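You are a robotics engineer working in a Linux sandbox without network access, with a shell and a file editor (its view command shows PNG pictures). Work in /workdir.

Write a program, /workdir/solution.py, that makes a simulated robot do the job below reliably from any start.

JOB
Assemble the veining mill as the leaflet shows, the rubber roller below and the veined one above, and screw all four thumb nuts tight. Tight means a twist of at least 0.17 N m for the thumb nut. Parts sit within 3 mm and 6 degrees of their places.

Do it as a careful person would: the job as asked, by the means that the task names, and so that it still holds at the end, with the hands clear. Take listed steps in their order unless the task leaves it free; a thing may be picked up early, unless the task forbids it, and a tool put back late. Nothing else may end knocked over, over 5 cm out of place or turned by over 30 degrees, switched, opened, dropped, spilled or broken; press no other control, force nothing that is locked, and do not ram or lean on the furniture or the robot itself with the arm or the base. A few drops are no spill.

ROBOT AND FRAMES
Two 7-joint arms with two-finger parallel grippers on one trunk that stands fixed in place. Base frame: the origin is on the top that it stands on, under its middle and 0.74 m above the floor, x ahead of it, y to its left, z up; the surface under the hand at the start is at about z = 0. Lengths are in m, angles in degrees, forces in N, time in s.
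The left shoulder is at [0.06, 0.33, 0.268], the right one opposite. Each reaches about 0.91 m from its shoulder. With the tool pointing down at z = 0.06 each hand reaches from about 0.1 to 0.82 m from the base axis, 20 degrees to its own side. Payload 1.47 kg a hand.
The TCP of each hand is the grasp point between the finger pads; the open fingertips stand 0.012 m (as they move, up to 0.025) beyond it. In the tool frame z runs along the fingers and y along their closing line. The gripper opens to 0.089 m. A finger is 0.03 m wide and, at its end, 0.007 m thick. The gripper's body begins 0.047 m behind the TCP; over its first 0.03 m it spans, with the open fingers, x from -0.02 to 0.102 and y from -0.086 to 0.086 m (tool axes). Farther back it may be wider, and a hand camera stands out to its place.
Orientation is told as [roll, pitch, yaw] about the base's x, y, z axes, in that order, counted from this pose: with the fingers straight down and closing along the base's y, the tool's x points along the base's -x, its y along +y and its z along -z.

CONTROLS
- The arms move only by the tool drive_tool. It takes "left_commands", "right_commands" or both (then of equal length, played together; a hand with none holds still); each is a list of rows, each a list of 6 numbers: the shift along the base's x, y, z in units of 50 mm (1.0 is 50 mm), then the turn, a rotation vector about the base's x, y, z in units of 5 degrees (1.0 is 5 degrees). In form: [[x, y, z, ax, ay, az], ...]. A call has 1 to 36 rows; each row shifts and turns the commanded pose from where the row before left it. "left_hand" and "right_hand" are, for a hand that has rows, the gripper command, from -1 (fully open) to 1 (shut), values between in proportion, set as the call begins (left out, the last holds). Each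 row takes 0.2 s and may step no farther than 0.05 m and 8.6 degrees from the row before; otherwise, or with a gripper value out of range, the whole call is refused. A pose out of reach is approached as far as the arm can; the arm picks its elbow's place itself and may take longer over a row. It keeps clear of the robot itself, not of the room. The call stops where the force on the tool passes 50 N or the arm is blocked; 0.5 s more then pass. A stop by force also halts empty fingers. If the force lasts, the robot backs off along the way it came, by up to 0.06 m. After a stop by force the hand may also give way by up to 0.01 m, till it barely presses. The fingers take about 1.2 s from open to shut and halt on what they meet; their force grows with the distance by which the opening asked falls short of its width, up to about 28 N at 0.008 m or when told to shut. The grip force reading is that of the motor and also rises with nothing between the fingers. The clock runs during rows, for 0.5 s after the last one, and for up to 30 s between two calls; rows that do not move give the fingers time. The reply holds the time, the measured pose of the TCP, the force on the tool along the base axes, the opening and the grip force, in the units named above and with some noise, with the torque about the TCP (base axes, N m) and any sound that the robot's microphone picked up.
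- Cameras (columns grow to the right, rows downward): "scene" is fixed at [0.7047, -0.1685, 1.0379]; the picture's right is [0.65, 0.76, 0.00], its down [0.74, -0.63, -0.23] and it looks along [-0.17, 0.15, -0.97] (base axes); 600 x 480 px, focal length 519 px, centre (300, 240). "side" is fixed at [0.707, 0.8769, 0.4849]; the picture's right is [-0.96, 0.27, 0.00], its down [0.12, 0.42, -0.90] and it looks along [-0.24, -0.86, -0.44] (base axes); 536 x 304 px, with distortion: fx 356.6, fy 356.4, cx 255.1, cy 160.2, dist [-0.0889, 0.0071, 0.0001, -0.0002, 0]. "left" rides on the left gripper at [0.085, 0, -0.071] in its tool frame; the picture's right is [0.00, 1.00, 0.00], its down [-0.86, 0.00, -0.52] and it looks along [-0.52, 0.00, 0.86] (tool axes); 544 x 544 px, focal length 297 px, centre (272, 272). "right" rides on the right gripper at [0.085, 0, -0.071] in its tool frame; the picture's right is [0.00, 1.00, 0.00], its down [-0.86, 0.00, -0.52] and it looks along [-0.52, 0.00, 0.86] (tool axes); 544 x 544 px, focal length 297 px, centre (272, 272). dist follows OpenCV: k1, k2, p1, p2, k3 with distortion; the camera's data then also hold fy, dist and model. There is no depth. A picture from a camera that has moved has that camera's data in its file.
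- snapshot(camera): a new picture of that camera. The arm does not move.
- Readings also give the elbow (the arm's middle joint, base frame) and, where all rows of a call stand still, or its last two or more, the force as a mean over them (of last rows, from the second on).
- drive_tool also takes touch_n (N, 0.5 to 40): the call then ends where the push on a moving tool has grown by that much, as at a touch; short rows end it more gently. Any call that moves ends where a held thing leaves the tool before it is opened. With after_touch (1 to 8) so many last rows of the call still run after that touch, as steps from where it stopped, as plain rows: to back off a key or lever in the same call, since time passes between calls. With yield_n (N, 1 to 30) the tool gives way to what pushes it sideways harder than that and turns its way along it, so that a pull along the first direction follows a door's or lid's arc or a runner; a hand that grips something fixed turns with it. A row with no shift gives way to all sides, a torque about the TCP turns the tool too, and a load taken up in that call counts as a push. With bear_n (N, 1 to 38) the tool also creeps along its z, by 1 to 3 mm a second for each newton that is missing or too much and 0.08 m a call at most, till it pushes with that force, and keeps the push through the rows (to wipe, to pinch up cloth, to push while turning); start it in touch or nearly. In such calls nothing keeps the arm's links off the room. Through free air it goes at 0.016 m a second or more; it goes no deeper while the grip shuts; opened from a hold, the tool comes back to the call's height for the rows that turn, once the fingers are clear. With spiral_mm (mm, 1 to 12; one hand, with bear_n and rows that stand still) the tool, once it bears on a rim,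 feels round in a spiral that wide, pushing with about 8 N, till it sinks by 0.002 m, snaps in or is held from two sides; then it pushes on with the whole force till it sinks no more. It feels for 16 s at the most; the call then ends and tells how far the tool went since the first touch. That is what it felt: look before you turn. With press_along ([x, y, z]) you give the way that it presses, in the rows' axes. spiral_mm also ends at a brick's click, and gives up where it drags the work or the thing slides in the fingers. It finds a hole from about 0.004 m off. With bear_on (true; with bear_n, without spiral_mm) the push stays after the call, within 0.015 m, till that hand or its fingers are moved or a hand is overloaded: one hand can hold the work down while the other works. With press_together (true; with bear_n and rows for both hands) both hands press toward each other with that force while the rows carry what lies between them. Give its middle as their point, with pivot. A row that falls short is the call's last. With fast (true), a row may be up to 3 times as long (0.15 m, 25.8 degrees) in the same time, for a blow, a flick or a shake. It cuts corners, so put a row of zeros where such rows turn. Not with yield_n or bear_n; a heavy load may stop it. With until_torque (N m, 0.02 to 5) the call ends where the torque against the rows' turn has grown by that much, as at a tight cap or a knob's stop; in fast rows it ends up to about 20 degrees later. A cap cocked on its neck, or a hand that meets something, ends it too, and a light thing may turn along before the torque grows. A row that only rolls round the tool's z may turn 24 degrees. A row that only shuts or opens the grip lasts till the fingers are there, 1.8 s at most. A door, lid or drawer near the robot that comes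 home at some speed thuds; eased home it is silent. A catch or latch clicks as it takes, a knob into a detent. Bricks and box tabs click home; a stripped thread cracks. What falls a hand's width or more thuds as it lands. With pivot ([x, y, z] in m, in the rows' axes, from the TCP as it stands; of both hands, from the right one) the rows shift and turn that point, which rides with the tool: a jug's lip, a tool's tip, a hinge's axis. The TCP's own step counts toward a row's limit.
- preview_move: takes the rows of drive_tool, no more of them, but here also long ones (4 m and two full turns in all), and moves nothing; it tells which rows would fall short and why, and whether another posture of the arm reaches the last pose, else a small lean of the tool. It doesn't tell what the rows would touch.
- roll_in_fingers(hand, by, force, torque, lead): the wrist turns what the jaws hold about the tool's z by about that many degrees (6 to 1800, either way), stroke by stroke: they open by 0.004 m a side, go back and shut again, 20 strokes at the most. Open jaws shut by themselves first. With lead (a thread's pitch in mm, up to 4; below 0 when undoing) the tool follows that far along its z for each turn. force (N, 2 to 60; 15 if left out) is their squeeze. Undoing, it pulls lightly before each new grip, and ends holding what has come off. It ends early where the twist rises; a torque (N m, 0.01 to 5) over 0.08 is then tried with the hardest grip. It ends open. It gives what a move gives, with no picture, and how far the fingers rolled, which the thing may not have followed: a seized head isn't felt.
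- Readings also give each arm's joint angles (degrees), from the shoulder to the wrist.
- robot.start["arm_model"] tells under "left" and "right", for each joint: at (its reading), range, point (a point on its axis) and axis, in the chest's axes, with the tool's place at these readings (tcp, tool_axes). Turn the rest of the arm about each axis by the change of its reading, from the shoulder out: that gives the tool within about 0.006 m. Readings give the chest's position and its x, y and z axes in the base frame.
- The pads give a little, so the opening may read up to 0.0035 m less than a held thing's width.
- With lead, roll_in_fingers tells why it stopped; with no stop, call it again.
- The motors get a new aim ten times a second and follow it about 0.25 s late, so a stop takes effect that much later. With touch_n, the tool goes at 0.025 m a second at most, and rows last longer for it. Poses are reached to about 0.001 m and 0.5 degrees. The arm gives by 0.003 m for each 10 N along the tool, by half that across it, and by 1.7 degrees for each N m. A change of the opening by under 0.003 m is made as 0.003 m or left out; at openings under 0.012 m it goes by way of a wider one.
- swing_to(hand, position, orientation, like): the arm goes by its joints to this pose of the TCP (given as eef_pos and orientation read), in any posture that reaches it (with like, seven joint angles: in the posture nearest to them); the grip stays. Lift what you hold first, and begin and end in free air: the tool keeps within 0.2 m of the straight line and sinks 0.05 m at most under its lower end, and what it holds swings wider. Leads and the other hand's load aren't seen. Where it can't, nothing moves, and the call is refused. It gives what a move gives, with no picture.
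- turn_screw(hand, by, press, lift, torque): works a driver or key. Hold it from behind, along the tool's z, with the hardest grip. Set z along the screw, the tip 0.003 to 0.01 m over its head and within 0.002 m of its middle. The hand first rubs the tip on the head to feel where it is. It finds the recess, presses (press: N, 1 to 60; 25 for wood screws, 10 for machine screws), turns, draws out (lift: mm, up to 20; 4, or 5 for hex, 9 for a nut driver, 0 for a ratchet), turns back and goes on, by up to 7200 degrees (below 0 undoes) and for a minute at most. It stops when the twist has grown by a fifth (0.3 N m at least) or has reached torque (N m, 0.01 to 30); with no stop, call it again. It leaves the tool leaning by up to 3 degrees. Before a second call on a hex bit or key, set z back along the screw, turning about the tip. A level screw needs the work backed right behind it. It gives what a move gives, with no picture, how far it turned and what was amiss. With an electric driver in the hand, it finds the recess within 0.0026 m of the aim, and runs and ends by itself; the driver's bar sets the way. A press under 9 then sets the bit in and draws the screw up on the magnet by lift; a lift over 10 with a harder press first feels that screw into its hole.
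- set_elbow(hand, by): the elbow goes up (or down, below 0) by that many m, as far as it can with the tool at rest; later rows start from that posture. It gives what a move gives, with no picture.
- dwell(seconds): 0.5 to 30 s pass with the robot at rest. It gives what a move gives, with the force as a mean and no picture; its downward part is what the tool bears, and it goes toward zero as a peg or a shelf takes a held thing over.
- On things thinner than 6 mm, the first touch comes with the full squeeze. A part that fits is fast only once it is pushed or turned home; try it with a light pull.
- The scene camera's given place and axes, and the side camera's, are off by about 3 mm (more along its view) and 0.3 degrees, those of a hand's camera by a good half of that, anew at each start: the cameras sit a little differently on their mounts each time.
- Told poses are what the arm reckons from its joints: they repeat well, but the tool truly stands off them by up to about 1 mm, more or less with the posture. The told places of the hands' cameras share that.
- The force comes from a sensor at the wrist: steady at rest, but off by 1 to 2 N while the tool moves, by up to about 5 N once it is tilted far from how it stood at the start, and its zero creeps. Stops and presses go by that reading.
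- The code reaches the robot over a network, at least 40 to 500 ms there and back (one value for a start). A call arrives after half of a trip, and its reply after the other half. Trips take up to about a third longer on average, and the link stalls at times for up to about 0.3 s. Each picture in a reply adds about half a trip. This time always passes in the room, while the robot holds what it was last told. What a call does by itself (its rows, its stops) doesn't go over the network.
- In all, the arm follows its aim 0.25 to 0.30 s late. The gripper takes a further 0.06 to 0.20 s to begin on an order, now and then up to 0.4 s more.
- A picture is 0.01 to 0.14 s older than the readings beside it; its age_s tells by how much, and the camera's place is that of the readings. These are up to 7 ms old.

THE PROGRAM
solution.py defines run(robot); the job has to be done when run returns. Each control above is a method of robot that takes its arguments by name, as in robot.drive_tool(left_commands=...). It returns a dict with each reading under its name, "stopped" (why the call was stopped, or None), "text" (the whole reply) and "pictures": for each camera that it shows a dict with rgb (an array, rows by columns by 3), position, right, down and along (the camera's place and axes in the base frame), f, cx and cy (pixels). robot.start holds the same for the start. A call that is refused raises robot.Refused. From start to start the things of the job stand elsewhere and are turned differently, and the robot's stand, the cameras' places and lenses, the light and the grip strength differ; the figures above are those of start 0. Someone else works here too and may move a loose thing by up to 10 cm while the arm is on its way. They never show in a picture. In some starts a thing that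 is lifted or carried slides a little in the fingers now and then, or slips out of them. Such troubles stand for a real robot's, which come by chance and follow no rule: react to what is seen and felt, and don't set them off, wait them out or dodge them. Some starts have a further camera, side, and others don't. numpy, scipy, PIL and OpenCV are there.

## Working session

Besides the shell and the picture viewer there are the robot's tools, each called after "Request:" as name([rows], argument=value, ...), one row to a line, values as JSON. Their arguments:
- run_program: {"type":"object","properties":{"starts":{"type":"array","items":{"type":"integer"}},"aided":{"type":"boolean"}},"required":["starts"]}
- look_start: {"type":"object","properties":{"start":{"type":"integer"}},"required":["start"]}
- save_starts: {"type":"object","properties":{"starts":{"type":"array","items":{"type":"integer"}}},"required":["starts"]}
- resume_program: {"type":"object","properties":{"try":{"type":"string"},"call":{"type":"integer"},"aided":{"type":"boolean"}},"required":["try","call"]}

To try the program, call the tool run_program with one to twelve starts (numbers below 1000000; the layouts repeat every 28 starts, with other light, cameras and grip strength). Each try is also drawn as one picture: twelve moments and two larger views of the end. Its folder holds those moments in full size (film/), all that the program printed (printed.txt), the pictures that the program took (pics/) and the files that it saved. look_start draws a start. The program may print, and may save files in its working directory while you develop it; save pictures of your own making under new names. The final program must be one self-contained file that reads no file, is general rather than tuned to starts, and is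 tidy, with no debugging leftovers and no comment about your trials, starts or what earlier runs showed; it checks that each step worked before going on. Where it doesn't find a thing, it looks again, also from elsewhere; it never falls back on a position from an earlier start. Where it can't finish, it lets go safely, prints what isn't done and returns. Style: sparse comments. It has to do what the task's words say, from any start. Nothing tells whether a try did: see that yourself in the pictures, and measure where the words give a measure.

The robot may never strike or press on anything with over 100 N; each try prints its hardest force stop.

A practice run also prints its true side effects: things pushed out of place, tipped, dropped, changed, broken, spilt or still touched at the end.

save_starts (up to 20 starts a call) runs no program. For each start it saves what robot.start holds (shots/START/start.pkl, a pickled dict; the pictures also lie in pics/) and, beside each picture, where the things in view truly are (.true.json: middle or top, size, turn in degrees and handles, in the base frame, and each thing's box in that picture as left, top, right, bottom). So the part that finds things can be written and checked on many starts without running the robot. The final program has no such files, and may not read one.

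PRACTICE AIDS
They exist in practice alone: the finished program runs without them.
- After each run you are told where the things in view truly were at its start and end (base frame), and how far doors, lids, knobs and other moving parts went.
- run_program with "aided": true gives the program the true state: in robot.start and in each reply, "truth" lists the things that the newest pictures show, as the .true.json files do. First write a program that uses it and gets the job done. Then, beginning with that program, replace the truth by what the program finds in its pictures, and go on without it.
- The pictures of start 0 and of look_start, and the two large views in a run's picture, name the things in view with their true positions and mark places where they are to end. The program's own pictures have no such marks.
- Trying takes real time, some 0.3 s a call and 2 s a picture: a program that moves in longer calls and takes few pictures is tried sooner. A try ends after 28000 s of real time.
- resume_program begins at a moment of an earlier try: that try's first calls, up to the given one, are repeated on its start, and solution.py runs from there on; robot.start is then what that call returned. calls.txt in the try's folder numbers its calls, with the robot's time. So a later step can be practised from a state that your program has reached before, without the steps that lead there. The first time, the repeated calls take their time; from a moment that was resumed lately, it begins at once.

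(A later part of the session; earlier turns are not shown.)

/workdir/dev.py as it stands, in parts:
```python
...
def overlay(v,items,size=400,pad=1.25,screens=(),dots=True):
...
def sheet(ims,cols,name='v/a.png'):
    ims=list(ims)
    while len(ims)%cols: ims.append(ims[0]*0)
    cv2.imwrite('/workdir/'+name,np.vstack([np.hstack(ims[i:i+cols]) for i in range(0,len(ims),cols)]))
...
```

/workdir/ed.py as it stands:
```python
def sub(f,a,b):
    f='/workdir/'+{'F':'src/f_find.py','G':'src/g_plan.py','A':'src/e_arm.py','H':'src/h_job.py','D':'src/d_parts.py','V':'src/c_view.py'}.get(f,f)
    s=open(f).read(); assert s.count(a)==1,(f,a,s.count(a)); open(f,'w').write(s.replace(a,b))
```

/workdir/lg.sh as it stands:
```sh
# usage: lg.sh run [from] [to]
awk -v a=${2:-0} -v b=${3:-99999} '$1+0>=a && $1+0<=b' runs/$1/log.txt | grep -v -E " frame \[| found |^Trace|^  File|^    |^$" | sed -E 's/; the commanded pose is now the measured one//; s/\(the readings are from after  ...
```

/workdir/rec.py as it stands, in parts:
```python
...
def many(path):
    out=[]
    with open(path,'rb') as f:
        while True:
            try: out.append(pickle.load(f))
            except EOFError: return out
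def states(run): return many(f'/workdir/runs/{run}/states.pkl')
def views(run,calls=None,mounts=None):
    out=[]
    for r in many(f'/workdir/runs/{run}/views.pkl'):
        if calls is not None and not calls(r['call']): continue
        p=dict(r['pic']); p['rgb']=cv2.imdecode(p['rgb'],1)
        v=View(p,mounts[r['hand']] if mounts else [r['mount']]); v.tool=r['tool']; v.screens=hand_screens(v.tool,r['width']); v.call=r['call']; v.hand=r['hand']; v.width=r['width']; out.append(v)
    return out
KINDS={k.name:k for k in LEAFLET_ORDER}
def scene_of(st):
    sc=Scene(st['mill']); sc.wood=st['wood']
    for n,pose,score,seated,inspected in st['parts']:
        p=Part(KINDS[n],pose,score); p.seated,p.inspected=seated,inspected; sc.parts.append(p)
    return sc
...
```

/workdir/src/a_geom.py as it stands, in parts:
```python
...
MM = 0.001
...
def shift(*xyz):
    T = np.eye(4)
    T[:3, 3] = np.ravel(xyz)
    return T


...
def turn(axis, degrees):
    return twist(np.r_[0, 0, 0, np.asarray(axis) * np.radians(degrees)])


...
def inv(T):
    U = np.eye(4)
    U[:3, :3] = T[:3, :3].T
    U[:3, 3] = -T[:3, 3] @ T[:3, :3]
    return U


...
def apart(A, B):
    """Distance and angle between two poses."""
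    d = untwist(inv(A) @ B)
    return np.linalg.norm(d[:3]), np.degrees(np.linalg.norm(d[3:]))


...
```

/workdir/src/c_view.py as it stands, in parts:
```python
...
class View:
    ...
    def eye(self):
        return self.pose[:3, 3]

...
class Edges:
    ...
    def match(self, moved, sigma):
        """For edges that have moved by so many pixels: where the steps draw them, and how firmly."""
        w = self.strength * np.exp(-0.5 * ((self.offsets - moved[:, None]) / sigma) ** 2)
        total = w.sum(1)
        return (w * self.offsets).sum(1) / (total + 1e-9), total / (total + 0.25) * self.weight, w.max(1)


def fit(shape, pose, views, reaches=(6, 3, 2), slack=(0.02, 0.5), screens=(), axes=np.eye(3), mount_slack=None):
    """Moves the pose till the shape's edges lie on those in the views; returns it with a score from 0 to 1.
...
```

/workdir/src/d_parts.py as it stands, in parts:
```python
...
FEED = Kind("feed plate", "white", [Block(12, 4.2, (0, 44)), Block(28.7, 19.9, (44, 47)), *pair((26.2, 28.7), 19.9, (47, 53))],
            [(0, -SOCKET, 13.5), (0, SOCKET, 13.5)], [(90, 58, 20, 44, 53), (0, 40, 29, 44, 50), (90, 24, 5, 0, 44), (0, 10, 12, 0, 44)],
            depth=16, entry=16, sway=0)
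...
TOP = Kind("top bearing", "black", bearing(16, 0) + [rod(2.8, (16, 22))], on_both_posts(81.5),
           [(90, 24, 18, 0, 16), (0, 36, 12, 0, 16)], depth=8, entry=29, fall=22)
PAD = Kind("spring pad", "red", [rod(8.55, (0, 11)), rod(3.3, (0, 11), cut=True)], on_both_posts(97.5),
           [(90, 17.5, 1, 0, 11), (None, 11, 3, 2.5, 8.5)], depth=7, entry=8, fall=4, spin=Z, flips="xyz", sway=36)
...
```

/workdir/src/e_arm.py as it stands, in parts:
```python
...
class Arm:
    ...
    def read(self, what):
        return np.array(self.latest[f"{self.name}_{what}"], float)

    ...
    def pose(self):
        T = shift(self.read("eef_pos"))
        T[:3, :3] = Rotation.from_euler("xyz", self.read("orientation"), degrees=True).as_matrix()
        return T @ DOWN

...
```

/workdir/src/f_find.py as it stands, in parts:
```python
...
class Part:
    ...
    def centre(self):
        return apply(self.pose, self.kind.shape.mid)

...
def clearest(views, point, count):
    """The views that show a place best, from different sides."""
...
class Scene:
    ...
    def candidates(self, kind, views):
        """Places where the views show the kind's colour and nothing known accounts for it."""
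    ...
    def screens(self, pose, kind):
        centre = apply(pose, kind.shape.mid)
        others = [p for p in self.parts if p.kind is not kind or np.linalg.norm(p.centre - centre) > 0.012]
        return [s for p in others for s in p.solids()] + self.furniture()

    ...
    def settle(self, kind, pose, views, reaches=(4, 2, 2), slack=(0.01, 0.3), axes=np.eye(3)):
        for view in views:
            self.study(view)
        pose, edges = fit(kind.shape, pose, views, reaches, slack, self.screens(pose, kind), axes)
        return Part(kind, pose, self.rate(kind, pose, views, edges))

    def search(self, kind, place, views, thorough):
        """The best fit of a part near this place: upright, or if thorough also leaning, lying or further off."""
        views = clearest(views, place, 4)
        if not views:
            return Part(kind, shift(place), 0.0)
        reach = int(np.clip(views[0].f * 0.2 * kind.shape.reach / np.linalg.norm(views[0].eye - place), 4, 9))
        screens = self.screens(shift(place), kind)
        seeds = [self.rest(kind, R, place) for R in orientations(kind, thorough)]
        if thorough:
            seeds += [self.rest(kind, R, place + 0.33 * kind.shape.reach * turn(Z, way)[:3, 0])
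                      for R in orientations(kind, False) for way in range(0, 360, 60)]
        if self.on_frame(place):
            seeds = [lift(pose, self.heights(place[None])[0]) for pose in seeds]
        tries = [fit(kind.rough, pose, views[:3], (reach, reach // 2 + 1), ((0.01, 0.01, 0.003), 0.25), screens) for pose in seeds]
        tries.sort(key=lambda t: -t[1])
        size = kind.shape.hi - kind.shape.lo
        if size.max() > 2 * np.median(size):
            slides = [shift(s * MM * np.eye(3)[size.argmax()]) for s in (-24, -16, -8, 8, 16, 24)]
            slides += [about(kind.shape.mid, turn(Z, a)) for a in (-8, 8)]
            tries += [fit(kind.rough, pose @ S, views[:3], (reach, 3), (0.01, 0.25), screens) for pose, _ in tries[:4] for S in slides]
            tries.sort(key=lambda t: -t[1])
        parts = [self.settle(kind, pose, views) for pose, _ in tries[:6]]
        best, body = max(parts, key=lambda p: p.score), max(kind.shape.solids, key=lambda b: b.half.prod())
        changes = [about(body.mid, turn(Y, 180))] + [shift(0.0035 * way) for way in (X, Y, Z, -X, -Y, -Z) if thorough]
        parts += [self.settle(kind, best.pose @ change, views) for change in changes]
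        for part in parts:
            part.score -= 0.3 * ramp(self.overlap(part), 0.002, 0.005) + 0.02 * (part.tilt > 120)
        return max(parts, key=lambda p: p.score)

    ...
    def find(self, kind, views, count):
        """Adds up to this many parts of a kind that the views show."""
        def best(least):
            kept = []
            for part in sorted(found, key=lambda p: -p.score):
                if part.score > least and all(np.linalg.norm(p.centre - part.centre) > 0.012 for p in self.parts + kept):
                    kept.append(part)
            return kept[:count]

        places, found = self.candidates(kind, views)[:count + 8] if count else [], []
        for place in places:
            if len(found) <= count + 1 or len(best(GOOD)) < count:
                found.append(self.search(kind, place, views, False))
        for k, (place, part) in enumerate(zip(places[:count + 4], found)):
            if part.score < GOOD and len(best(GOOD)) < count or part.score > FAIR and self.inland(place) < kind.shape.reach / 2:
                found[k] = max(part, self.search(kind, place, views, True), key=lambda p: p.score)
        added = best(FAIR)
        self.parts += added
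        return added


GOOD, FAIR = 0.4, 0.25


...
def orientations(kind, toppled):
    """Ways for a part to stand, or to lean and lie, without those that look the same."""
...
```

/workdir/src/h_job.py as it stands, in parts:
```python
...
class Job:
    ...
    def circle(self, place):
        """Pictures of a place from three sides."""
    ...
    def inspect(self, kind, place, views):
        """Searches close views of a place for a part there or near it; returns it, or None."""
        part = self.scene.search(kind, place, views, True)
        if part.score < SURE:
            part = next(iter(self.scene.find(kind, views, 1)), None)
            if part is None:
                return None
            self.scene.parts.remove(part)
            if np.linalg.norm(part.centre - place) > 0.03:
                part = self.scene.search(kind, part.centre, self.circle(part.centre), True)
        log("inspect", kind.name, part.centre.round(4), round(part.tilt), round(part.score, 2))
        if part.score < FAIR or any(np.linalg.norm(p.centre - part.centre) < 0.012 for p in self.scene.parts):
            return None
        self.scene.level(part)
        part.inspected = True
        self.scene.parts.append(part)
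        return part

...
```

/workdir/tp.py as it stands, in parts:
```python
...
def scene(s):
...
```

```bash
cd /workdir && awk '$1+0>=78 && $1+0<=345' runs/042_start140/log.txt | grep -v -E " frame \[|found (thumb|spring|yoke|top|mid|bott|rubb|vein)" | sed -E 's/, /,/g; s/\.0([],])/\1/g; s/ +/ /g' | cut -c1-200
```

```text
 81 119.8 calib left [425.5,19.9,9,-0,-0,90] [2.5,-1,1.1,-0.2,-0,-0.2] 0.5312432160592969 
 81 119.8 found feed plate [0.6026 0.0823 0.0355] 0 0.5 True 
 81 119.8 found feed plate [ 0.4747 -0.2944 0.0355] 0 0.48 True 
 81 119.8 ===== feed plate [ 0. -44. 14.] 
 81 119.8 plan feed plate True ('left',1.1,0.074,[605.4,78.1,68.8,180,5,-56.5],[-0,-5,59.8,-180,5,-90],[474.5,19.9,82.3,-180,5,-0]) 
 86 158.5 hover [-0.0001 -0.0005 -0. ] 0.4 0.5 <o001>
 88 165.0 gripped 0.058 27.2 [0.1,0.2,0,0.2,-0,-0.1] [0.1 0.1 0.3] 
 88 165.0 legs [[555.9,19.9,100.8,-180,5,-0],[474.5,19.9,223.8,-180,5,-0]] 
 91 172.3 SOUND ['heard: thud'] 
 91 172.3 STOP stopped in row 9 (left hand): the held thing left the tool; the commanded pose is now the measured one 
 91 172.3 carry stopped in row 9 (left hand): the held thing left the tool; the commanded pose is now the measured one [555.7,20,223.8,-179.8,4.8,-0.2] 0.0311 
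 91 172.3 trouble the arm was stopped on its way 
 114 221.2 inspect feed plate [0.6177 0.0181 0.0364] 180 0.45 
 114 221.2 plan feed plate False None 
 114 221.2 plan feed plate True ('right',0.9,0.074,[478.7,-297.3,68.8,-180,5,-35.9],[-0,-5,59.8,-180,5,-90],[474.5,19.9,82.3,-180,5,-0]) 
 120 239.2 hover [-0.0001 0.0002 -0. ] 0.1 0.4 <o002>
 122 245.7 gripped 0.058 27.2 [-0.2,-0.1,-0.5,-0.1,0.1,0.1] [-0.6 -0.5 0.1] 
 122 245.7 legs [[555.9,-148.3,114.8,-180,5,-0],[555.9,19.9,114.8,-180,5,-0],[474.5,19.9,223.8,-180,5,-0]] 
 130 260.9 in hand [-0,-0,0] [0.01 0.42 1.04] 0.17 <o003>
 131 263.2 lag [-0.3 0.1] 
 133 267.8 down False height 0.7 stop 0.0 [0. 0.2] [0.4 0.2] [-1.9 -1.5 3.5] 
 137 272.0 seated [0.1,-0.9,1.5,1.1,-0.2,0] 0.55 <o004>
 137 272.0 ===== feed plate [ 0. 44. 14.] 
 137 272.0 plan feed plate False None 
 137 272.0 detour feed plate 4 ('left',6.9,[621,31,72.2,-179.8,29.9,76.3],[-13.4,0,-9.2,0,-30,180],[457.7,295.9,63.1,180,-48,-30]) 
 143 286.6 hover [ 0.0002 -0.0001 0. ] 0.0 0.43 <o005>
 145 292.6 gripped 0.0101 27.7 [0.3,-0.2,0.2,-0.1,-0.2,-0.1] [ 0.1 -0.1 -0.1] 
 145 292.6 legs [[457.7,295.9,103.3,180,-48,-30]] 
 151 302.9 in hand [-0,-0,0] [ 0. -0.03 -0.65] 0.34 <o006>
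 152 306.7 stand True [0.3,-0.2,-0.3,-0,0.2,-0.2] [-0.1 0.4 0.8] 
 275 604.0 trouble it is not to be seen 
 325 675.7 found feed plate [0.4757 0.2848 0.0287] 63 0.25 False 
 335 721.5 inspect feed plate [0.4734 0.2861 0.0293] 68 0.4 
 335 721.5 plan feed plate False ('left',7.3,0.056,[496.2,273.1,53.2,-179.8,37.6,-29.5],[12.1,0,59.9,180,-30,180],[479.4,290.3,68.9,180,-30,-59.6]) 
 340 742.2 hover [ 0.0001 -0.0004 -0. ] 0.3 0.67 <o007>
 342 749.1 gripped 0.04 27.6 [0.5,0.6,1,0.2,0.1,0.1] [0.4 0.3 0.3] 
 342 749.1 legs [[479.4,290.3,86.9,180,-30,-59.6]] 
```

```bash
cd /workdir && cat > t.py <<'EOF'
exec(open("/workdir/rec.py").read())
def log(*a,**k): pass
R='042_start140'; st=[s for s in states(R) if s['calls']<=152][-1]; sc=scene_of(st); sc.parts=[p for p in sc.parts if p.kind is not FEED or p.seated]
V=views(R,lambda c:152<c<340)
print([v.call for v in V])
for r in many(f'runs/{R}/views.pkl'):
    if 152<r['call']<340 and r['call'] in (V[0].call,V[-1].call): print(r['call'],[t for t in r['truth'] if 'feed' in str(t)][:2] if isinstance(r['truth'],list) else str(r['truth'])[:600])
last=[v for v in V if 325<v.call<=335]
good=sc.search(FEED,np.array([0.4734,0.2861,0.0293]),last,True); print(good.centre,good.tilt,good.score)
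first=V[:3]
p=sc.settle(FEED,good.pose,first); print('first, from the truth',p.centre,p.score,fit(FEED.shape,good.pose,first,(2,),(0.001,0.01))[1])
sheet([overlay(v,[(FEED.shape,good.pose)],size=330,pad=1.8) for v in first+last],3)
EOF
python t.py
```

```text
[159, 162, 165, 171, 175, 179, 183, 187, 191, 196, 200, 204, 208, 212, 216, 220, 225, 230, 235, 238, 241, 246, 249, 252, 258, 261, 264, 269, 272, 275, 280, 284, 288, 292, 296, 300, 305, 309, 313, 317, 321, 325, 329, 332, 335]
159 [{'name': 'feed plate', 'centre': [0.469, 0.02, 0.05], 'size': [0.058, 0.04, 0.053], 'yaw': 90.0, 'tilt': 0, 'foot_top_z': [0.023, 0.076]}, {'name': 'feed plate', 'centre': [0.474, 0.286, 0.03], 'size': [0.058, 0.04, 0.053], 'yaw': 150.0, 'tilt': 68, 'foot_top_z': [-0.007, 0.067]}]
335 [{'name': 'feed plate', 'centre': [0.469, 0.02, 0.05], 'size': [0.058, 0.04, 0.053], 'yaw': 90.0, 'tilt': 0, 'foot_top_z': [0.023, 0.076]}, {'name': 'feed plate', 'centre': [0.474, 0.286, 0.03], 'size': [0.058, 0.04, 0.053], 'yaw': 150.0, 'tilt': 68, 'foot_top_z': [-0.007, 0.067]}]
[0.4736 0.285  0.0283] 67.61191036291272 0.3809475804897718
first, from the truth [0.4736 0.285  0.0284] 0.40955820113816077 0.409979125010945
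```

View /workdir/v/a.png

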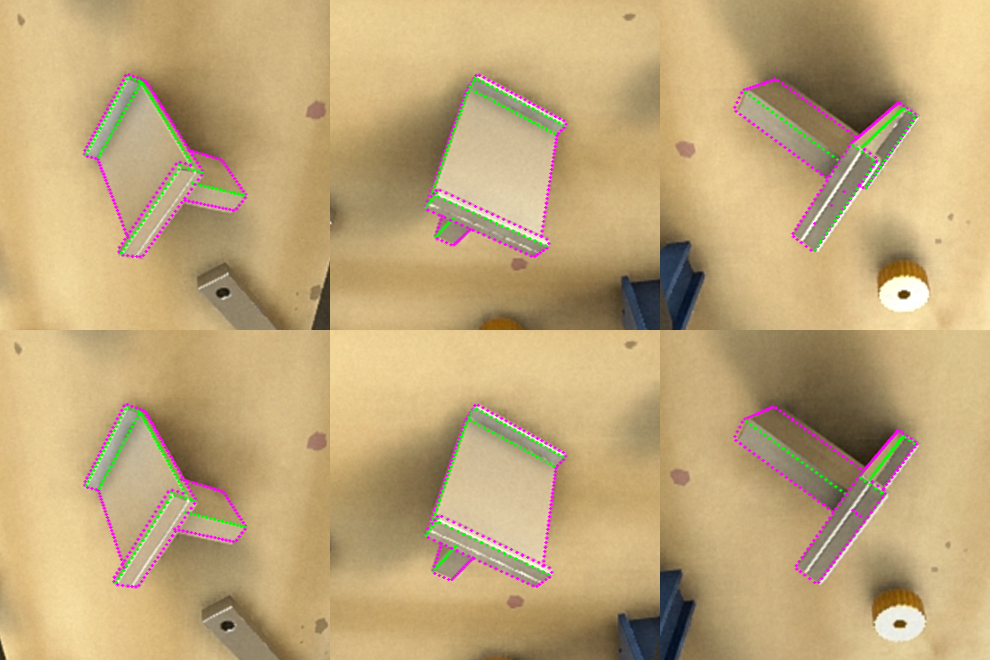

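```bash
cd /workdir && cat >> t.py <<'EOF'
def unpp(v):
    T=shift(np.array(v[:3])*MM); T[:3,:3]=Rotation.from_euler('xyz',v[3:],degrees=True).as_matrix(); return T
pred=Part(FEED,unpp([457.7,295.9,63.1,180.0,-48.0,-30.0])@inv(unpp([-13.4,0.0,-9.2,0.0,-30.0,180.0])))
print('pred',pred.centre,pred.tilt,apart(pred.pose,good.pose),apart(pred.pose@FEED.alike[1],good.pose))
for place in [pred.centre]+[good.centre+np.random.default_rng(k).normal(0,0.006,3) for k in range(6)]:
    t=time.time(); p=sc.search(FEED,place,first,True); print((place-good.centre).round(3),p.centre.round(3),round(p.tilt),round(p.score,2),round(time.time()-t,1))
print(len(orientations(FEED,True)),len(orientations(FEED,False)))
print(min(min(apart(R@shift(0,0,0),shift(-good.pose[:3,3])@good.pose@S*1)[1] for S in [np.eye(4),turn(Z,180)]) for R in orientations(FEED,True)))
print([c.round(3) for c in sc.candidates(FEED,first)])
EOF
python t.py | tail -11
```

```text
pred [0.4855 0.2798 0.0426] 101.99999999997566 (np.float64(0.03200952823078302), np.float64(179.93969212941002)) (np.float64(0.032009528230783006), np.float64(34.39340212192238))
[ 0.012 -0.005  0.014] [0.476 0.286 0.033] 62 0.22 4.8
[ 0.001 -0.001  0.004] [0.474 0.285 0.028] 68 0.41 5.3
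[0.002 0.005 0.002] [0.474 0.285 0.028] 68 0.41 4.5
[ 0.001 -0.003 -0.002] [0.474 0.285 0.028] 68 0.41 3.9
[ 0.012 -0.015  0.003] [0.483 0.271 0.032] 172 0.08 3.9
[-0.004 -0.001  0.01 ] [0.474 0.285 0.028] 68 0.41 3.9
[-0.005 -0.008 -0.001] [0.474 0.285 0.028] 68 0.41 4.5
340 10
6.805090476261574
[array([0.488, 0.277, 0.046]), array([0.533, 0.117, 0.046]), array([0.636, 0.185, 0.046])]
```

```bash
cd /workdir && cat src/c_view.py | sed -n 60,149p; ls runs | tr '\n' ' '; cat ev.py | head -40
```

```text
    way = end - start + 1e-12
    a, b = (-half - start) / way, (half - start) / way
    enter, leave = np.minimum(a, b).max(-1), np.maximum(a, b).min(-1)
    return (enter < leave) & (enter < 1) & (leave > 0.004)


def sample(image, uv):
    uv = uv.astype(np.float32)
    return cv2.remap(image, uv[..., 0], uv[..., 1], cv2.INTER_LINEAR, borderMode=cv2.BORDER_REPLICATE)


class Edges:
    """The brightness and colour steps that a view shows across the edges of a shape at a pose."""

    def __init__(self, view, shape, pose, reach, screens=()):
        P, T, N, contour = shape.outline(apply(inv(pose), view.eye))
        P, T, N = apply(pose, P), T @ pose[:3, :3].T, N @ pose[:3, :3].T
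        plane = np.cross(T, unit(P - view.eye))
        keep = view.sees(P, screens) & (np.linalg.norm(plane, axis=1) > 0.25)
        self.count = keep.sum()
        if not self.count:
            return
        P, N, plane = P[keep], N[keep], plane[keep]
        self.weight = np.linalg.norm(plane, axis=1) * np.where(contour[keep], 1.0, 0.6)
        self.points, self.contour = P, contour[keep]
        plane *= np.where((plane * N).sum(1, keepdims=True) < 0, -1, 1)
        camera = view.pose
        C, local = apply(inv(camera), P), plane @ camera[:3, :3]
        self.uv, self.normal = view.project(P), unit(local[:, :2])
        local *= (view.f / C[:, 2] / np.linalg.norm(local[:, :2], axis=1))[:, None]
        pull = local @ camera[:3, :3].T
        self.by_pose = np.hstack([pull, np.cross(P - apply(pose, shape.mid), pull)])
        self.by_mount = -np.hstack([local, np.cross(C, local)])
        offsets = np.arange(-2 * reach - 3, 2 * reach + 4) / 2
        uv = self.uv[:, None] + offsets[:, None] * self.normal[:, None]
        side = self.normal[:, None, ::-1] * (1, -1) * 1.2
        rows = [sample(view.tones, uv + s * side) for s in (-1, 0, 1)]
        mean = sum(rows) / 3
        step = np.linalg.norm(mean[:, 2:] - mean[:, :-2], axis=2)
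        askew = np.linalg.norm(rows[2] - rows[0], axis=2)[:, 1:-1] / 2.4
        before, here, after = step[:, :-2], step[:, 1:-1], step[:, 2:]
        peak = (here > before) & (here >= after)
        self.offsets = offsets[2:-2] + 0.25 * np.where(peak, (after - before) / (2 * here - before - after + 1e-9), 0)
        clean = np.maximum(here - 1.2 * askew[:, 1:-1], 0)
        self.strength = peak * clean ** 2 / (clean ** 2 + 0.035 ** 2) * (0.6 + 0.4 * clean / (clean + 0.1))

    def match(self, moved, sigma):
        """For edges that have moved by so many pixels: where the steps draw them, and how firmly."""
        w = self.strength * np.exp(-0.5 * ((self.offsets - moved[:, None]) / sigma) ** 2)
        total = w.sum(1)
        return (w * self.offsets).sum(1) / (total + 1e-9), total / (total + 0.25) * self.weight, w.max(1)


def fit(shape, pose, views, reaches=(6, 3, 2), slack=(0.02, 0.5), screens=(), axes=np.eye(3), mount_slack=None):
    """Moves the pose till the shape's edges lie on those in the views; returns it with a score from 0 to 1.

    slack says how far the pose may be off (m and rad, in all or along each of the axes).
    With mount_slack the camera's offset on the hand is measured as well.
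    """
    slack = np.r_[slack[0] * np.ones(3), slack[1] * np.ones(3)]
    if mount_slack:
        slack = np.r_[slack, np.repeat(mount_slack, 3)]
    gone, doubt = np.zeros(len(slack)), np.diag(slack ** -2)
    for k in (slice(0, 3), slice(3, 6)):
        doubt[k, k] = axes @ doubt[k, k] @ axes.T
    for reach in reaches:
        sets = [e for e in (Edges(v, shape, pose, reach, screens) for v in views) if e.count]
        if sum(e.count for e in sets) < 8:
            return pose, 0.0
        if mount_slack:
            gone[6:] = untwist(views[0].mount[0])
        slopes = [np.hstack([e.by_pose, e.by_mount])[:, :len(slack)] for e in sets]
        J, step = np.vstack(slopes), np.zeros(len(slack))
        for sigma in np.maximum(reach * np.array([0.6, 0.5, 0.4, 0.33, 0.3]), 0.6):
            aim, w, _ = (np.concatenate(a) for a in zip(*(e.match(s @ step, sigma) for e, s in zip(sets, slopes))))
            w = w / (2 * sigma) ** 2
            step = np.linalg.solve(J.T @ (J * w[:, None]) + doubt, J.T @ (w * aim) - doubt @ gone)
        gone += step
        pose = about(apply(pose, shape.mid), twist(step[:6])) @ pose
        if mount_slack:
            views[0].mount[0] = views[0].mount[0] @ twist(step[6:])
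    return pose, support(sets, np.concatenate([e.match(s @ step, 0.9)[2] for e, s in zip(sets, slopes)]))


def support(sets, matches):
    """The mean of how well the edges match in all, and of how well they do in the worst direction."""
    weights, across = np.concatenate([e.weight for e in sets]), unit(np.vstack([e.by_pose[:, :3] for e in sets]))
    mean, spare = np.average(matches, weights=weights), 0.01 * weights.sum() * np.eye(3)
    found, wanted = (across.T @ (across * w[:, None]) for w in (weights * matches, weights))
    return (mean + np.linalg.eigvals(np.linalg.solve(wanted + spare, found + mean * spare)).real.min()) / 2
003_start9 004_start9 005_start9 007_start9 008_start13 008_start9 009_start9 010_start28 010_start29 010_start30 010_start31 010_start32 010_start35 010_start39 010_start40 010_start44 010_start49 010_start50 010_start55 011_start29 012_start28 012_start30 012_start31 012_start32 012_start35 012_start40 012_start49 012_start55 013_start9 014_start9 015_start9 016_start9 017_start9 018_start9 019_start1 019_start21 019_start3 019_start7 020_start1 020_start19 021_start57 021_start58 021_start59 021_start60 021_start61 021_start63 021_start66 021_start67 021_start68 021_start70 021_start71 021_start72 022_start63 022_start66 023_start63 024_start1 024_start21 024_start59 024_start63 025_start63 026_start63 027_start63 028_start63 029_start1 029_start106 029_start63 029_start95 030_start63 031_start63 032_start114 032_start122 032_start129 032_start130 032_start131 032_start135 032_start136 032_start139 033_start129 034_start135 035_start112 035_start116 035_start117 035_start118 035_start120 035_start121 035_start124 035_start125 036_start112 036_start124 036_start126 036_start127 036_start128 036_start132 036_start137 036_start138 037_start126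 038_start126 039_start126 040_start126 041_start124 042_start140 042_start141 042_start142 042_start143 042_start144 042_start145 042_start146 042_start147 042_start148 042_start149 exec(open('/workdir/rec.py').read())
def truths(run,upto):
    T=[]
    for r in many(f'/workdir/runs/{run}/views.pkl'):
        if r['call']>upto or not r['truth']: continue
        L=r['truth']; L=L['things'] if isinstance(L,dict) else L
        for t in L:
            T=[u for u in T if not(u['name']==t['name'] and np.linalg.norm(np.subtract(u['centre'],t['centre']))<0.015)]+[t]
    return T
if __name__=='__main__':
  for run in sys.argv[1:]:
    st=states(run)[0]; sc=scene_of(st); M={h:[st['arms'][h][0]] for h in('left','right')}
    V=views(run,lambda c:c<=st['calls'],M); sc.parts=[]; Tr=truths(run,st['calls']); t0=time.time(); msg=f'{run} truth {len(Tr)}: '
    for k in SEARCH_ORDER:
        C=sc.candidates(k,V); got=sc.find(k,V,len(k.seats))
        ranks=[int(np.argmin([np.linalg.norm((c-p.centre)[:2]) for c in C])) for p in got]
        if len(got)<len(k.seats): msg+=f' MISSING {k.name}'
        if ranks and max(ranks)>=len(k.seats): msg+=f' | {k.name} ranks {ranks}'
        for p in got:
            d=min([np.linalg.norm(p.centre-t['centre']) for t in Tr if t['name']==k.name],default=9)
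            if p.score<0.38 or 0.0035<d<9 and (k is not NUT or d<0.02): msg+=f' | {k.name} {p.centre[:2].round(2)} s{p.score:.2f} t{p.tilt:.0f} {d*1e3:.0f}mm'
    print(msg,f'{time.time()-t0:.0f}s',flush=True)
```

```bash
cd /workdir && cat > tb.py <<'EOF'
exec(open("/workdir/rec.py").read())
import re
def log(*a,**k): pass
def cases():
    out=[]
    for d in sorted(glob.glob('runs/03[2-6]_*')+glob.glob('runs/04[1-9]_*')):
        for l in open(d+'/log.txt'):
            r=re.match(r' *(\d+) +\S+ inspect ([a-z ]+) \[(.*)\] (\d+) (\S+)',l)
            if r and int(r[4])>50 and float(r[5])>0.3: out.append((d[5:],int(r[1]),KINDS[r[2]],np.array(r[3].split(),float),int(r[4]),float(r[5])))
    return out
def load(c):
    R,call,kind,centre,tilt,score=c
    st=[s for s in states(R) if s['calls']<=call]
    st=st[-1] if st else states(R)[0]; sc=scene_of(st)
    sc.parts=[p for p in sc.parts if p.seated or p.kind is not kind and np.linalg.norm(p.centre-centre)>0.02]
    return sc,views(R,lambda k:call-12<k<=call)[-3:]
if __name__=='__main__':
    C=cases(); print(len(C),collections.Counter(c[2].name for c in C))
    for i,c in enumerate(C):
        if i%2!=int(sys.argv[1]): continue
        sc,V=load(c); kind,centre=c[2:4]; res=[]; t=time.time()
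        for k in range(4):
            p=sc.search(kind,centre+0.33*kind.shape.reach*turn(Z,k*90+20)[:3,0],V,True); res.append(p.score if np.linalg.norm(p.centre-centre)<0.003 and abs(p.tilt-c[4])<10 else -p.score)
        print(c[0],c[1],kind.name,c[4],c[5],np.round(res,2),f'{(time.time()-t)/4:.1f}s',flush=True)
EOF
export OMP_NUM_THREADS=1; (timeout 570 python tb.py 0 > o1.txt 2>&1 &); timeout 570 python tb.py 1 > o2.txt 2>&1; sleep 15; cat o1.txt o2.txt | sort -k3,3
```

```text
             ~~~~^^^^^^^^^^^^^^
             ~~~~^^^^^^^^^^^^^^
FileNotFoundError: [Errno 2] No such file or directory: 'runs/033_start129/log.txt'
FileNotFoundError: [Errno 2] No such file or directory: 'runs/033_start129/log.txt'
    C=cases(); print(len(C),collections.Counter(c[2].name for c in C))
    C=cases(); print(len(C),collections.Counter(c[2].name for c in C))
    for l in open(d+'/log.txt'):
    for l in open(d+'/log.txt'):
  File "/workdir/tb.py", line 18, in <module>
  File "/workdir/tb.py", line 18, in <module>
  File "/workdir/tb.py", line 7, in cases
  File "/workdir/tb.py", line 7, in cases
Traceback (most recent call last):
Traceback (most recent call last):
```

```bash
cd /workdir && sed -i "s/glob.glob('runs\/03\[2-6\]_\*')/glob.glob('runs\/03[256]_*')/" tb.py; export OMP_NUM_THREADS=1; (timeout 570 python tb.py 0 > o1.txt 2>&1 &); timeout 570 python tb.py 1 > o2.txt 2>&1; sleep 15; cat o1.txt o2.txt | sort -k3,3
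```

```text
032_start139 152 bottom bearing 90 0.55 [-0.22 -0.21 -0.23  0.52] 3.7s
036_start112 207 bottom bearing 90 0.51 [-0.19 -0.19 -0.32 -0.22] 4.0s
035_start124 109 feed plate 68 0.36 [-0.14 -0.15 -0.1  -0.21] 5.0s
036_start126 127 feed plate 70 0.55 [-0.22 -0.13 -0.3  -0.12] 5.5s
036_start138 112 feed plate 69 0.42 [-0.02 -0.03 -0.02  0.09] 5.0s
042_start140 114 feed plate 180 0.45 [-0.13 -0.17 -0.16 -0.15] 4.8s
042_start140 335 feed plate 68 0.4 [-0.08 -0.12 -0.11 -0.1 ] 4.9s
042_start143 245 middle bearing 90 0.7 [-0.12 -0.17 -0.08 -0.1 ] 3.1s
27 Counter({'thumb nut': 8, 'feed plate': 6, 'top bearing': 5, 'spring pad': 4, 'bottom bearing': 2, 'middle bearing': 1, 'yoke bar': 1})
27 Counter({'thumb nut': 8, 'feed plate': 6, 'top bearing': 5, 'spring pad': 4, 'bottom bearing': 2, 'middle bearing': 1, 'yoke bar': 1})
032_start136 933 spring pad 90 0.78 [0.57 0.57 0.57 0.57] 0.4s
035_start116 350 spring pad 88 0.73 [0.72 0.72 0.72 0.72] 0.5s
042_start143 367 spring pad 89 0.75 [ 0.74  0.74 -0.33  0.7 ] 0.4s
042_start144 419 spring pad 87 0.72 [0.7  0.71 0.71 0.71] 0.4s
032_start114 483 thumb nut 89 0.53 [-0.26  0.48  0.48 -0.28] 0.6s
032_start130 454 thumb nut 92 0.64 [ 0.54  0.46 -0.26  0.55] 0.7s
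032_start135 468 thumb nut 89 0.61 [-0.33  0.6  -0.33  0.6 ] 0.7s
032_start135 543 thumb nut 89 0.61 [-0.34  0.61 -0.34  0.6 ] 0.7s
036_start112 680 thumb nut 91 0.57 [ 0.49  0.49 -0.29  0.48] 0.7s
042_start141 578 thumb nut 90 0.57 [-0.27  0.51 -0.3  -0.27] 0.7s
042_start141 589 thumb nut 89 0.56 [ 0.31  0.52 -0.31 -0.33] 0.7s
042_start142 579 thumb nut 90 0.45 [-0.25  0.4   0.4  -0.29] 0.7s
032_start129 380 top bearing 149 0.66 [0.63 0.63 0.62 0.63] 4.6s
032_start129 439 top bearing 180 0.64 [0.59 0.59 0.59 0.59] 4.6s
032_start129 465 top bearing 90 0.67 [0.64 0.64 0.64 0.31] 4.4s
036_start137 415 top bearing 159 0.54 [ 0.5   0.51  0.51 -0.22] 4.8s
036_start137 441 top bearing 90 0.55 [0.56 0.56 0.56 0.56] 4.6s
042_start147 583 yoke bar 88 0.38 [-0.18 -0.08 -0.17 -0.08] 2.6s
```

```bash
cd /workdir && python - <<'EOF'
from ed import sub
sub('F',"np.linalg.norm(views[0].eye - place), 4, 9))","np.linalg.norm(views[0].eye - place), 4, 9 + WIDER * thorough))")
sub('F',"kind.shape.reach / np.linalg.norm(views[0].eye - place), 4,","kind.shape.reach * (1 + GROW * thorough) / np.linalg.norm(views[0].eye - place), 4,")
sub('F',"views[:3], (reach, reach // 2 + 1), ((0.01, 0.01, 0.003), 0.25)","views[:3], (reach, reach // 2 + 1, reach // 4 + 1)[:2 + (reach > 9)], ((0.01, 0.01, 0.003), 0.25)")
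sub('F',"GOOD, FAIR = 0.4, 0.25","GOOD, FAIR = 0.4, 0.25\nWIDER = GROW = 0")
sub('tb.py',"    C=cases(); print(len(C),collections.Counter(c[2].name for c in C))\n","    C=[c for c in cases() if c[2] not in (TOP,PAD)]; WIDER,GROW,AGAIN=map(float,sys.argv[2:5]); tot=[]\n")
sub('tb.py',"        if i%2!=int(sys.argv[1]): continue\n","")
sub('tb.py',"V,True); res.append(","V,True)\n            if AGAIN: p=max(p,sc.search(kind,p.centre,V,True),key=lambda p:p.score)\n            res.append(")
sub('tb.py',"for k in range(4):","for k in range(3):")
sub('tb.py',"k*90+20","k*120+20")
sub('tb.py',"/4:.1f}s',flush=True)","/3:.1f}s',flush=True); tot+=res\n    print('TOTAL',sys.argv[2:],np.mean(np.array(tot)>0.25))")
EOF
export OMP_NUM_THREADS=1; (timeout 570 python tb.py 0 0 0 1 > o1.txt 2>&1 &); timeout 570 python tb.py 0 11 0.6 0 > o2.txt 2>&1; sleep 75; sort -k3,3 o1.txt; sort -k3,3 o2.txt
```

```text
TOTAL ['0', '0', '1'] 0.7777777777777778
032_start139 152 bottom bearing 90 0.55 [0.52 0.52 0.52] 6.9s
036_start112 207 bottom bearing 90 0.51 [ 0.43  0.43 -0.18] 6.8s
035_start124 109 feed plate 68 0.36 [ 0.35 -0.27 -0.21] 9.2s
036_start126 127 feed plate 70 0.55 [ 0.49 -0.21  0.49] 8.0s
036_start138 112 feed plate 69 0.42 [-0.02 -0.05  0.39] 7.6s
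042_start140 114 feed plate 180 0.45 [ 0.31 -0.17 -0.13] 8.0s
042_start140 335 feed plate 68 0.4 [0.22 0.3  0.38] 9.4s
042_start149 185 feed plate 70 0.47 [-0.02 -0.01 -0.06] 9.1s
042_start143 245 middle bearing 90 0.7 [0.65 0.65 0.65] 6.6s
032_start114 483 thumb nut 89 0.53 [0.48 0.48 0.48] 1.2s
032_start130 454 thumb nut 92 0.64 [0.56 0.55 0.56] 1.2s
032_start135 468 thumb nut 89 0.61 [0.61 0.61 0.61] 1.2s
032_start135 543 thumb nut 89 0.61 [0.61 0.61 0.62] 1.3s
036_start112 680 thumb nut 91 0.57 [0.49 0.49 0.49] 1.2s
042_start141 578 thumb nut 90 0.57 [0.51 0.51 0.52] 1.5s
042_start141 589 thumb nut 89 0.56 [0.53 0.54 0.54] 1.5s
042_start142 579 thumb nut 90 0.45 [0.4 0.4 0.4] 1.4s
042_start147 583 yoke bar 88 0.38 [0.37 0.38 0.37] 4.8s
TOTAL ['11', '0.6', '0'] 0.8333333333333334
032_start139 152 bottom bearing 90 0.55 [0.52 0.52 0.52] 5.6s
036_start112 207 bottom bearing 90 0.51 [0.43 0.43 0.43] 5.0s
035_start124 109 feed plate 68 0.36 [ 0.38 -0.17  0.38] 8.4s
036_start126 127 feed plate 70 0.55 [0.49 0.49 0.49] 7.2s
036_start138 112 feed plate 69 0.42 [0.4 0.4 0.4] 6.5s
042_start140 114 feed plate 180 0.45 [-0.15 -0.17  0.43] 6.4s
042_start140 335 feed plate 68 0.4 [0.38 0.33 0.38] 6.2s
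042_start149 185 feed plate 70 0.47 [0.13 0.1  0.13] 9.5s
042_start143 245 middle bearing 90 0.7 [0.65 0.65 0.65] 5.3s
032_start114 483 thumb nut 89 0.53 [0.48 0.48 0.48] 0.7s
032_start130 454 thumb nut 92 0.64 [0.55 0.55 0.55] 0.7s
032_start135 468 thumb nut 89 0.61 [0.61 0.61 0.61] 0.7s
032_start135 543 thumb nut 89 0.61 [0.62 0.61 0.62] 0.7s
036_start112 680 thumb nut 91 0.57 [0.49 0.49 0.49] 0.8s
042_start141 578 thumb nut 90 0.57 [ 0.51  0.52 -0.29] 0.6s
042_start141 589 thumb nut 89 0.56 [ 0.53  0.53 -0.38] 0.7s
042_start142 579 thumb nut 90 0.45 [ 0.4   0.4  -0.24] 0.7s
042_start147 583 yoke bar 88 0.38 [0.37 0.37 0.37] 4.5s
```

```bash
cd /workdir && python - <<'EOF'
from ed import sub
sub('F',"\nWIDER = GROW = 0","")
s=open('src/f_find.py').read()
a=s.index("    def search(self, kind, place, views, thorough):"); b=s.index("        screens = self.screens(shift(place), kind)")
s=s[:a]+'''    def search(self, kind, place, views):
        """The best fit of a part near this place, whichever way it stands or lies."""
        part = self.match(kind, place, views, True)
        if 0.03 < part.score < 0.5 and np.linalg.norm((part.centre - place)[:2]) > 0.002:
            return max(part, self.match(kind, part.centre, views, True), key=lambda p: p.score)
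        return part

    def match(self, kind, place, views, thorough):
        """The best fit of a part at this place: upright, or if thorough also leaning, lying or further off."""
        views = clearest(views, place, 4)
        if not views:
            return Part(kind, shift(place), 0.0)
        size = views[0].f * kind.shape.reach / np.linalg.norm(views[0].eye - place)
        reach = int(np.clip(0.32 * size, 4, 20) if thorough else np.clip(0.2 * size, 4, 9))
        reaches = (reach, reach // 2 + 1, reach // 4 + 1)[:2 + (reach > 9)]
'''+s[b:]
open('src/f_find.py','w').write(s)
sub('F',"views[:3], (reach, reach // 2 + 1, reach // 4 + 1)[:2 + (reach > 9)], ((0.01","views[:3], reaches, ((0.01")
sub('F','''        size = kind.shape.hi - kind.shape.lo
        if size.max() > 2 * np.median(size):
            slides = [shift(s * MM * np.eye(3)[size.argmax()])''','''        sides = kind.shape.hi - kind.shape.lo
        if sides.max() > 2 * np.median(sides):
            slides = [shift(s * MM * np.eye(3)[sides.argmax()])''')
sub('F',"views[:3], (reach, 3), (0.01, 0.25), screens)","views[:3], (min(reach, 9), 3), (0.01, 0.25), screens)")
sub('F',"found.append(self.search(kind, place, views, False))","found.append(self.match(kind, place, views, False))")
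sub('F',"max(part, self.search(kind, place, views, True), key","max(part, self.search(kind, place, views), key")
sub('H',"part = self.scene.search(kind, place, views, True)","part = self.scene.search(kind, place, views)")
sub('H',"self.circle(part.centre), True)","self.circle(part.centre))")
sub('tb.py',"V,True)\n            if AGAIN: p=max(p,sc.search(kind,p.centre,V,True),key=lambda p:p.score)\n","V)\n")
sub('tb.py',"; WIDER,GROW,AGAIN=map(float,sys.argv[2:5])","")
sub('tb.py',"C=[c for c in cases() if c[2] not in (TOP,PAD)]","C=cases()")
EOF
export OMP_NUM_THREADS=1; (timeout 570 python tb.py 0 > o1.txt 2>&1 &); timeout 575 python ev.py 042_start14{0,1,2,3,4,5,6,7,8,9} > o2.txt 2>&1; sort -k3,3 o1.txt; cat o2.txt
```

```text
032_start139 152 bottom bearing 90 0.55 [0.52 0.52 0.52] 5.2s
036_start112 207 bottom bearing 90 0.51 [0.43 0.43 0.43] 10.9s
035_start124 109 feed plate 68 0.36 [0.38 0.38 0.38] 14.8s
036_start126 127 feed plate 70 0.55 [0.49 0.49 0.49] 17.0s
036_start138 112 feed plate 69 0.42 [0.4 0.4 0.4] 16.5s
042_start140 114 feed plate 180 0.45 [0.43 0.43 0.43] 17.2s
042_start140 335 feed plate 68 0.4 [0.38 0.38 0.38] 16.7s
042_start143 245 middle bearing 90 0.7 [0.65 0.65 0.65] 5.8s
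032_start136 933 spring pad 90 0.78 [0.57 0.57 0.57] 0.4s
035_start116 350 spring pad 88 0.73 [0.72 0.72 0.72] 0.4s
042_start143 367 spring pad 89 0.75 [0.74 0.74 0.74] 0.5s
042_start144 419 spring pad 87 0.72 [0.69 0.71 0.71] 0.5s
032_start114 483 thumb nut 89 0.53 [0.48 0.48 0.48] 1.2s
032_start130 454 thumb nut 92 0.64 [0.55 0.55 0.55] 0.7s
032_start135 468 thumb nut 89 0.61 [0.61 0.61 0.61] 0.7s
032_start135 543 thumb nut 89 0.61 [0.62 0.61 0.62] 0.7s
036_start112 680 thumb nut 91 0.57 [0.49 0.49 0.49] 1.5s
042_start141 578 thumb nut 90 0.57 [0.51 0.52 0.51] 1.0s
042_start141 589 thumb nut 89 0.56 [0.53 0.53 0.53] 1.0s
042_start142 579 thumb nut 90 0.45 [0.4 0.4 0.4] 1.5s
032_start129 380 top bearing 149 0.66 [0.63 0.63 0.63] 5.6s
032_start129 439 top bearing 180 0.64 [0.59 0.59 0.59] 5.7s
032_start129 465 top bearing 90 0.67 [0.64 0.64 0.64] 5.7s
036_start137 415 top bearing 159 0.54 [0.51 0.5  0.51] 6.6s
036_start137 441 top bearing 90 0.55 [0.56 0.56 0.56] 6.4s
042_start147 583 yoke bar 88 0.38 [0.38 0.37 0.37] 8.4s
042_start140 truth 16:  | feed plate ranks [0, 2] | bottom bearing ranks [0, 2] 46s
042_start141 truth 16:  | bottom bearing ranks [0, 2] 49s
042_start142 truth 16:  | spring pad [0.63 0.25] s0.54 t5 11mm | bottom bearing [0.51 0.29] s0.34 t1 1mm | yoke bar [0.6  0.41] s0.53 t30 6mm | yoke bar [0.33 0.18] s0.38 t13 2mm 80s
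042_start143 truth 16:  29s
042_start144 truth 16:  | middle bearing [0.64 0.29] s0.42 t21 4mm | top bearing [0.53 0.45] s0.64 t24 12mm | bottom bearing [0.52 0.32] s0.33 t0 1mm 64s
042_start145 truth 16:  | bottom bearing ranks [0, 2] 38s
042_start146 truth 16:  32s
042_start147 truth 16:  62s
042_start148 truth 16:  | spring pad [0.54 0.05] s0.45 t2 4mm 37s
042_start149 truth 16:  23s
```

```bash
cd /workdir && ls && cat build.sh && wc -l src/*.py && cat ev.py
```

```text
bak
base.py
build.sh
calib.pkl
data.py
dev.py
devtail.py
drop.py
e1.py
ed.py
ev.py
exp.py
geo.py
ih.py
ih2.py
ih3.py
lg.sh
m1.py
m2.py
m3.py
mount9L.pkl
mounts.pkl
o1.txt
o2.txt
pics
probe1.py
quick.py
rc.py
rc2.py
rc3.py
rc4.py
rec.py
rt.py
runs
sc28.pkl
sc29.pkl
shots
sim.py
slips.py
solution.py
src
start0
t.py
t2.py
tb.py
tf.py
tools_truth.py
tp.py
tr.sh
v
cd /workdir; cat src/*.py devtail.py > solution.py; python -c "exec(open('solution.py').read())"
   87 src/a_geom.py
  126 src/b_shape.py
  149 src/c_view.py
  102 src/d_parts.py
  206 src/e_arm.py
  298 src/f_find.py
  338 src/g_plan.py
  506 src/h_job.py
 1812 total
exec(open('/workdir/rec.py').read())
def truths(run,upto):
    T=[]
    for r in many(f'/workdir/runs/{run}/views.pkl'):
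        if r['call']>upto or not r['truth']: continue
        L=r['truth']; L=L['things'] if isinstance(L,dict) else L
        for t in L:
            T=[u for u in T if not(u['name']==t['name'] and np.linalg.norm(np.subtract(u['centre'],t['centre']))<0.015)]+[t]
    return T
if __name__=='__main__':
  for run in sys.argv[1:]:
    st=states(run)[0]; sc=scene_of(st); M={h:[st['arms'][h][0]] for h in('left','right')}
    V=views(run,lambda c:c<=st['calls'],M); sc.parts=[]; Tr=truths(run,st['calls']); t0=time.time(); msg=f'{run} truth {len(Tr)}: '
    for k in SEARCH_ORDER:
        C=sc.candidates(k,V); got=sc.find(k,V,len(k.seats))
        ranks=[int(np.argmin([np.linalg.norm((c-p.centre)[:2]) for c in C])) for p in got]
        if len(got)<len(k.seats): msg+=f' MISSING {k.name}'
        if ranks and max(ranks)>=len(k.seats): msg+=f' | {k.name} ranks {ranks}'
        for p in got:
            d=min([np.linalg.norm(p.centre-t['centre']) for t in Tr if t['name']==k.name],default=9)
            if p.score<0.38 or 0.0035<d<9 and (k is not NUT or d<0.02): msg+=f' | {k.name} {p.centre[:2].round(2)} s{p.score:.2f} t{p.tilt:.0f} {d*1e3:.0f}mm'
    print(msg,f'{time.time()-t0:.0f}s',flush=True)
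```

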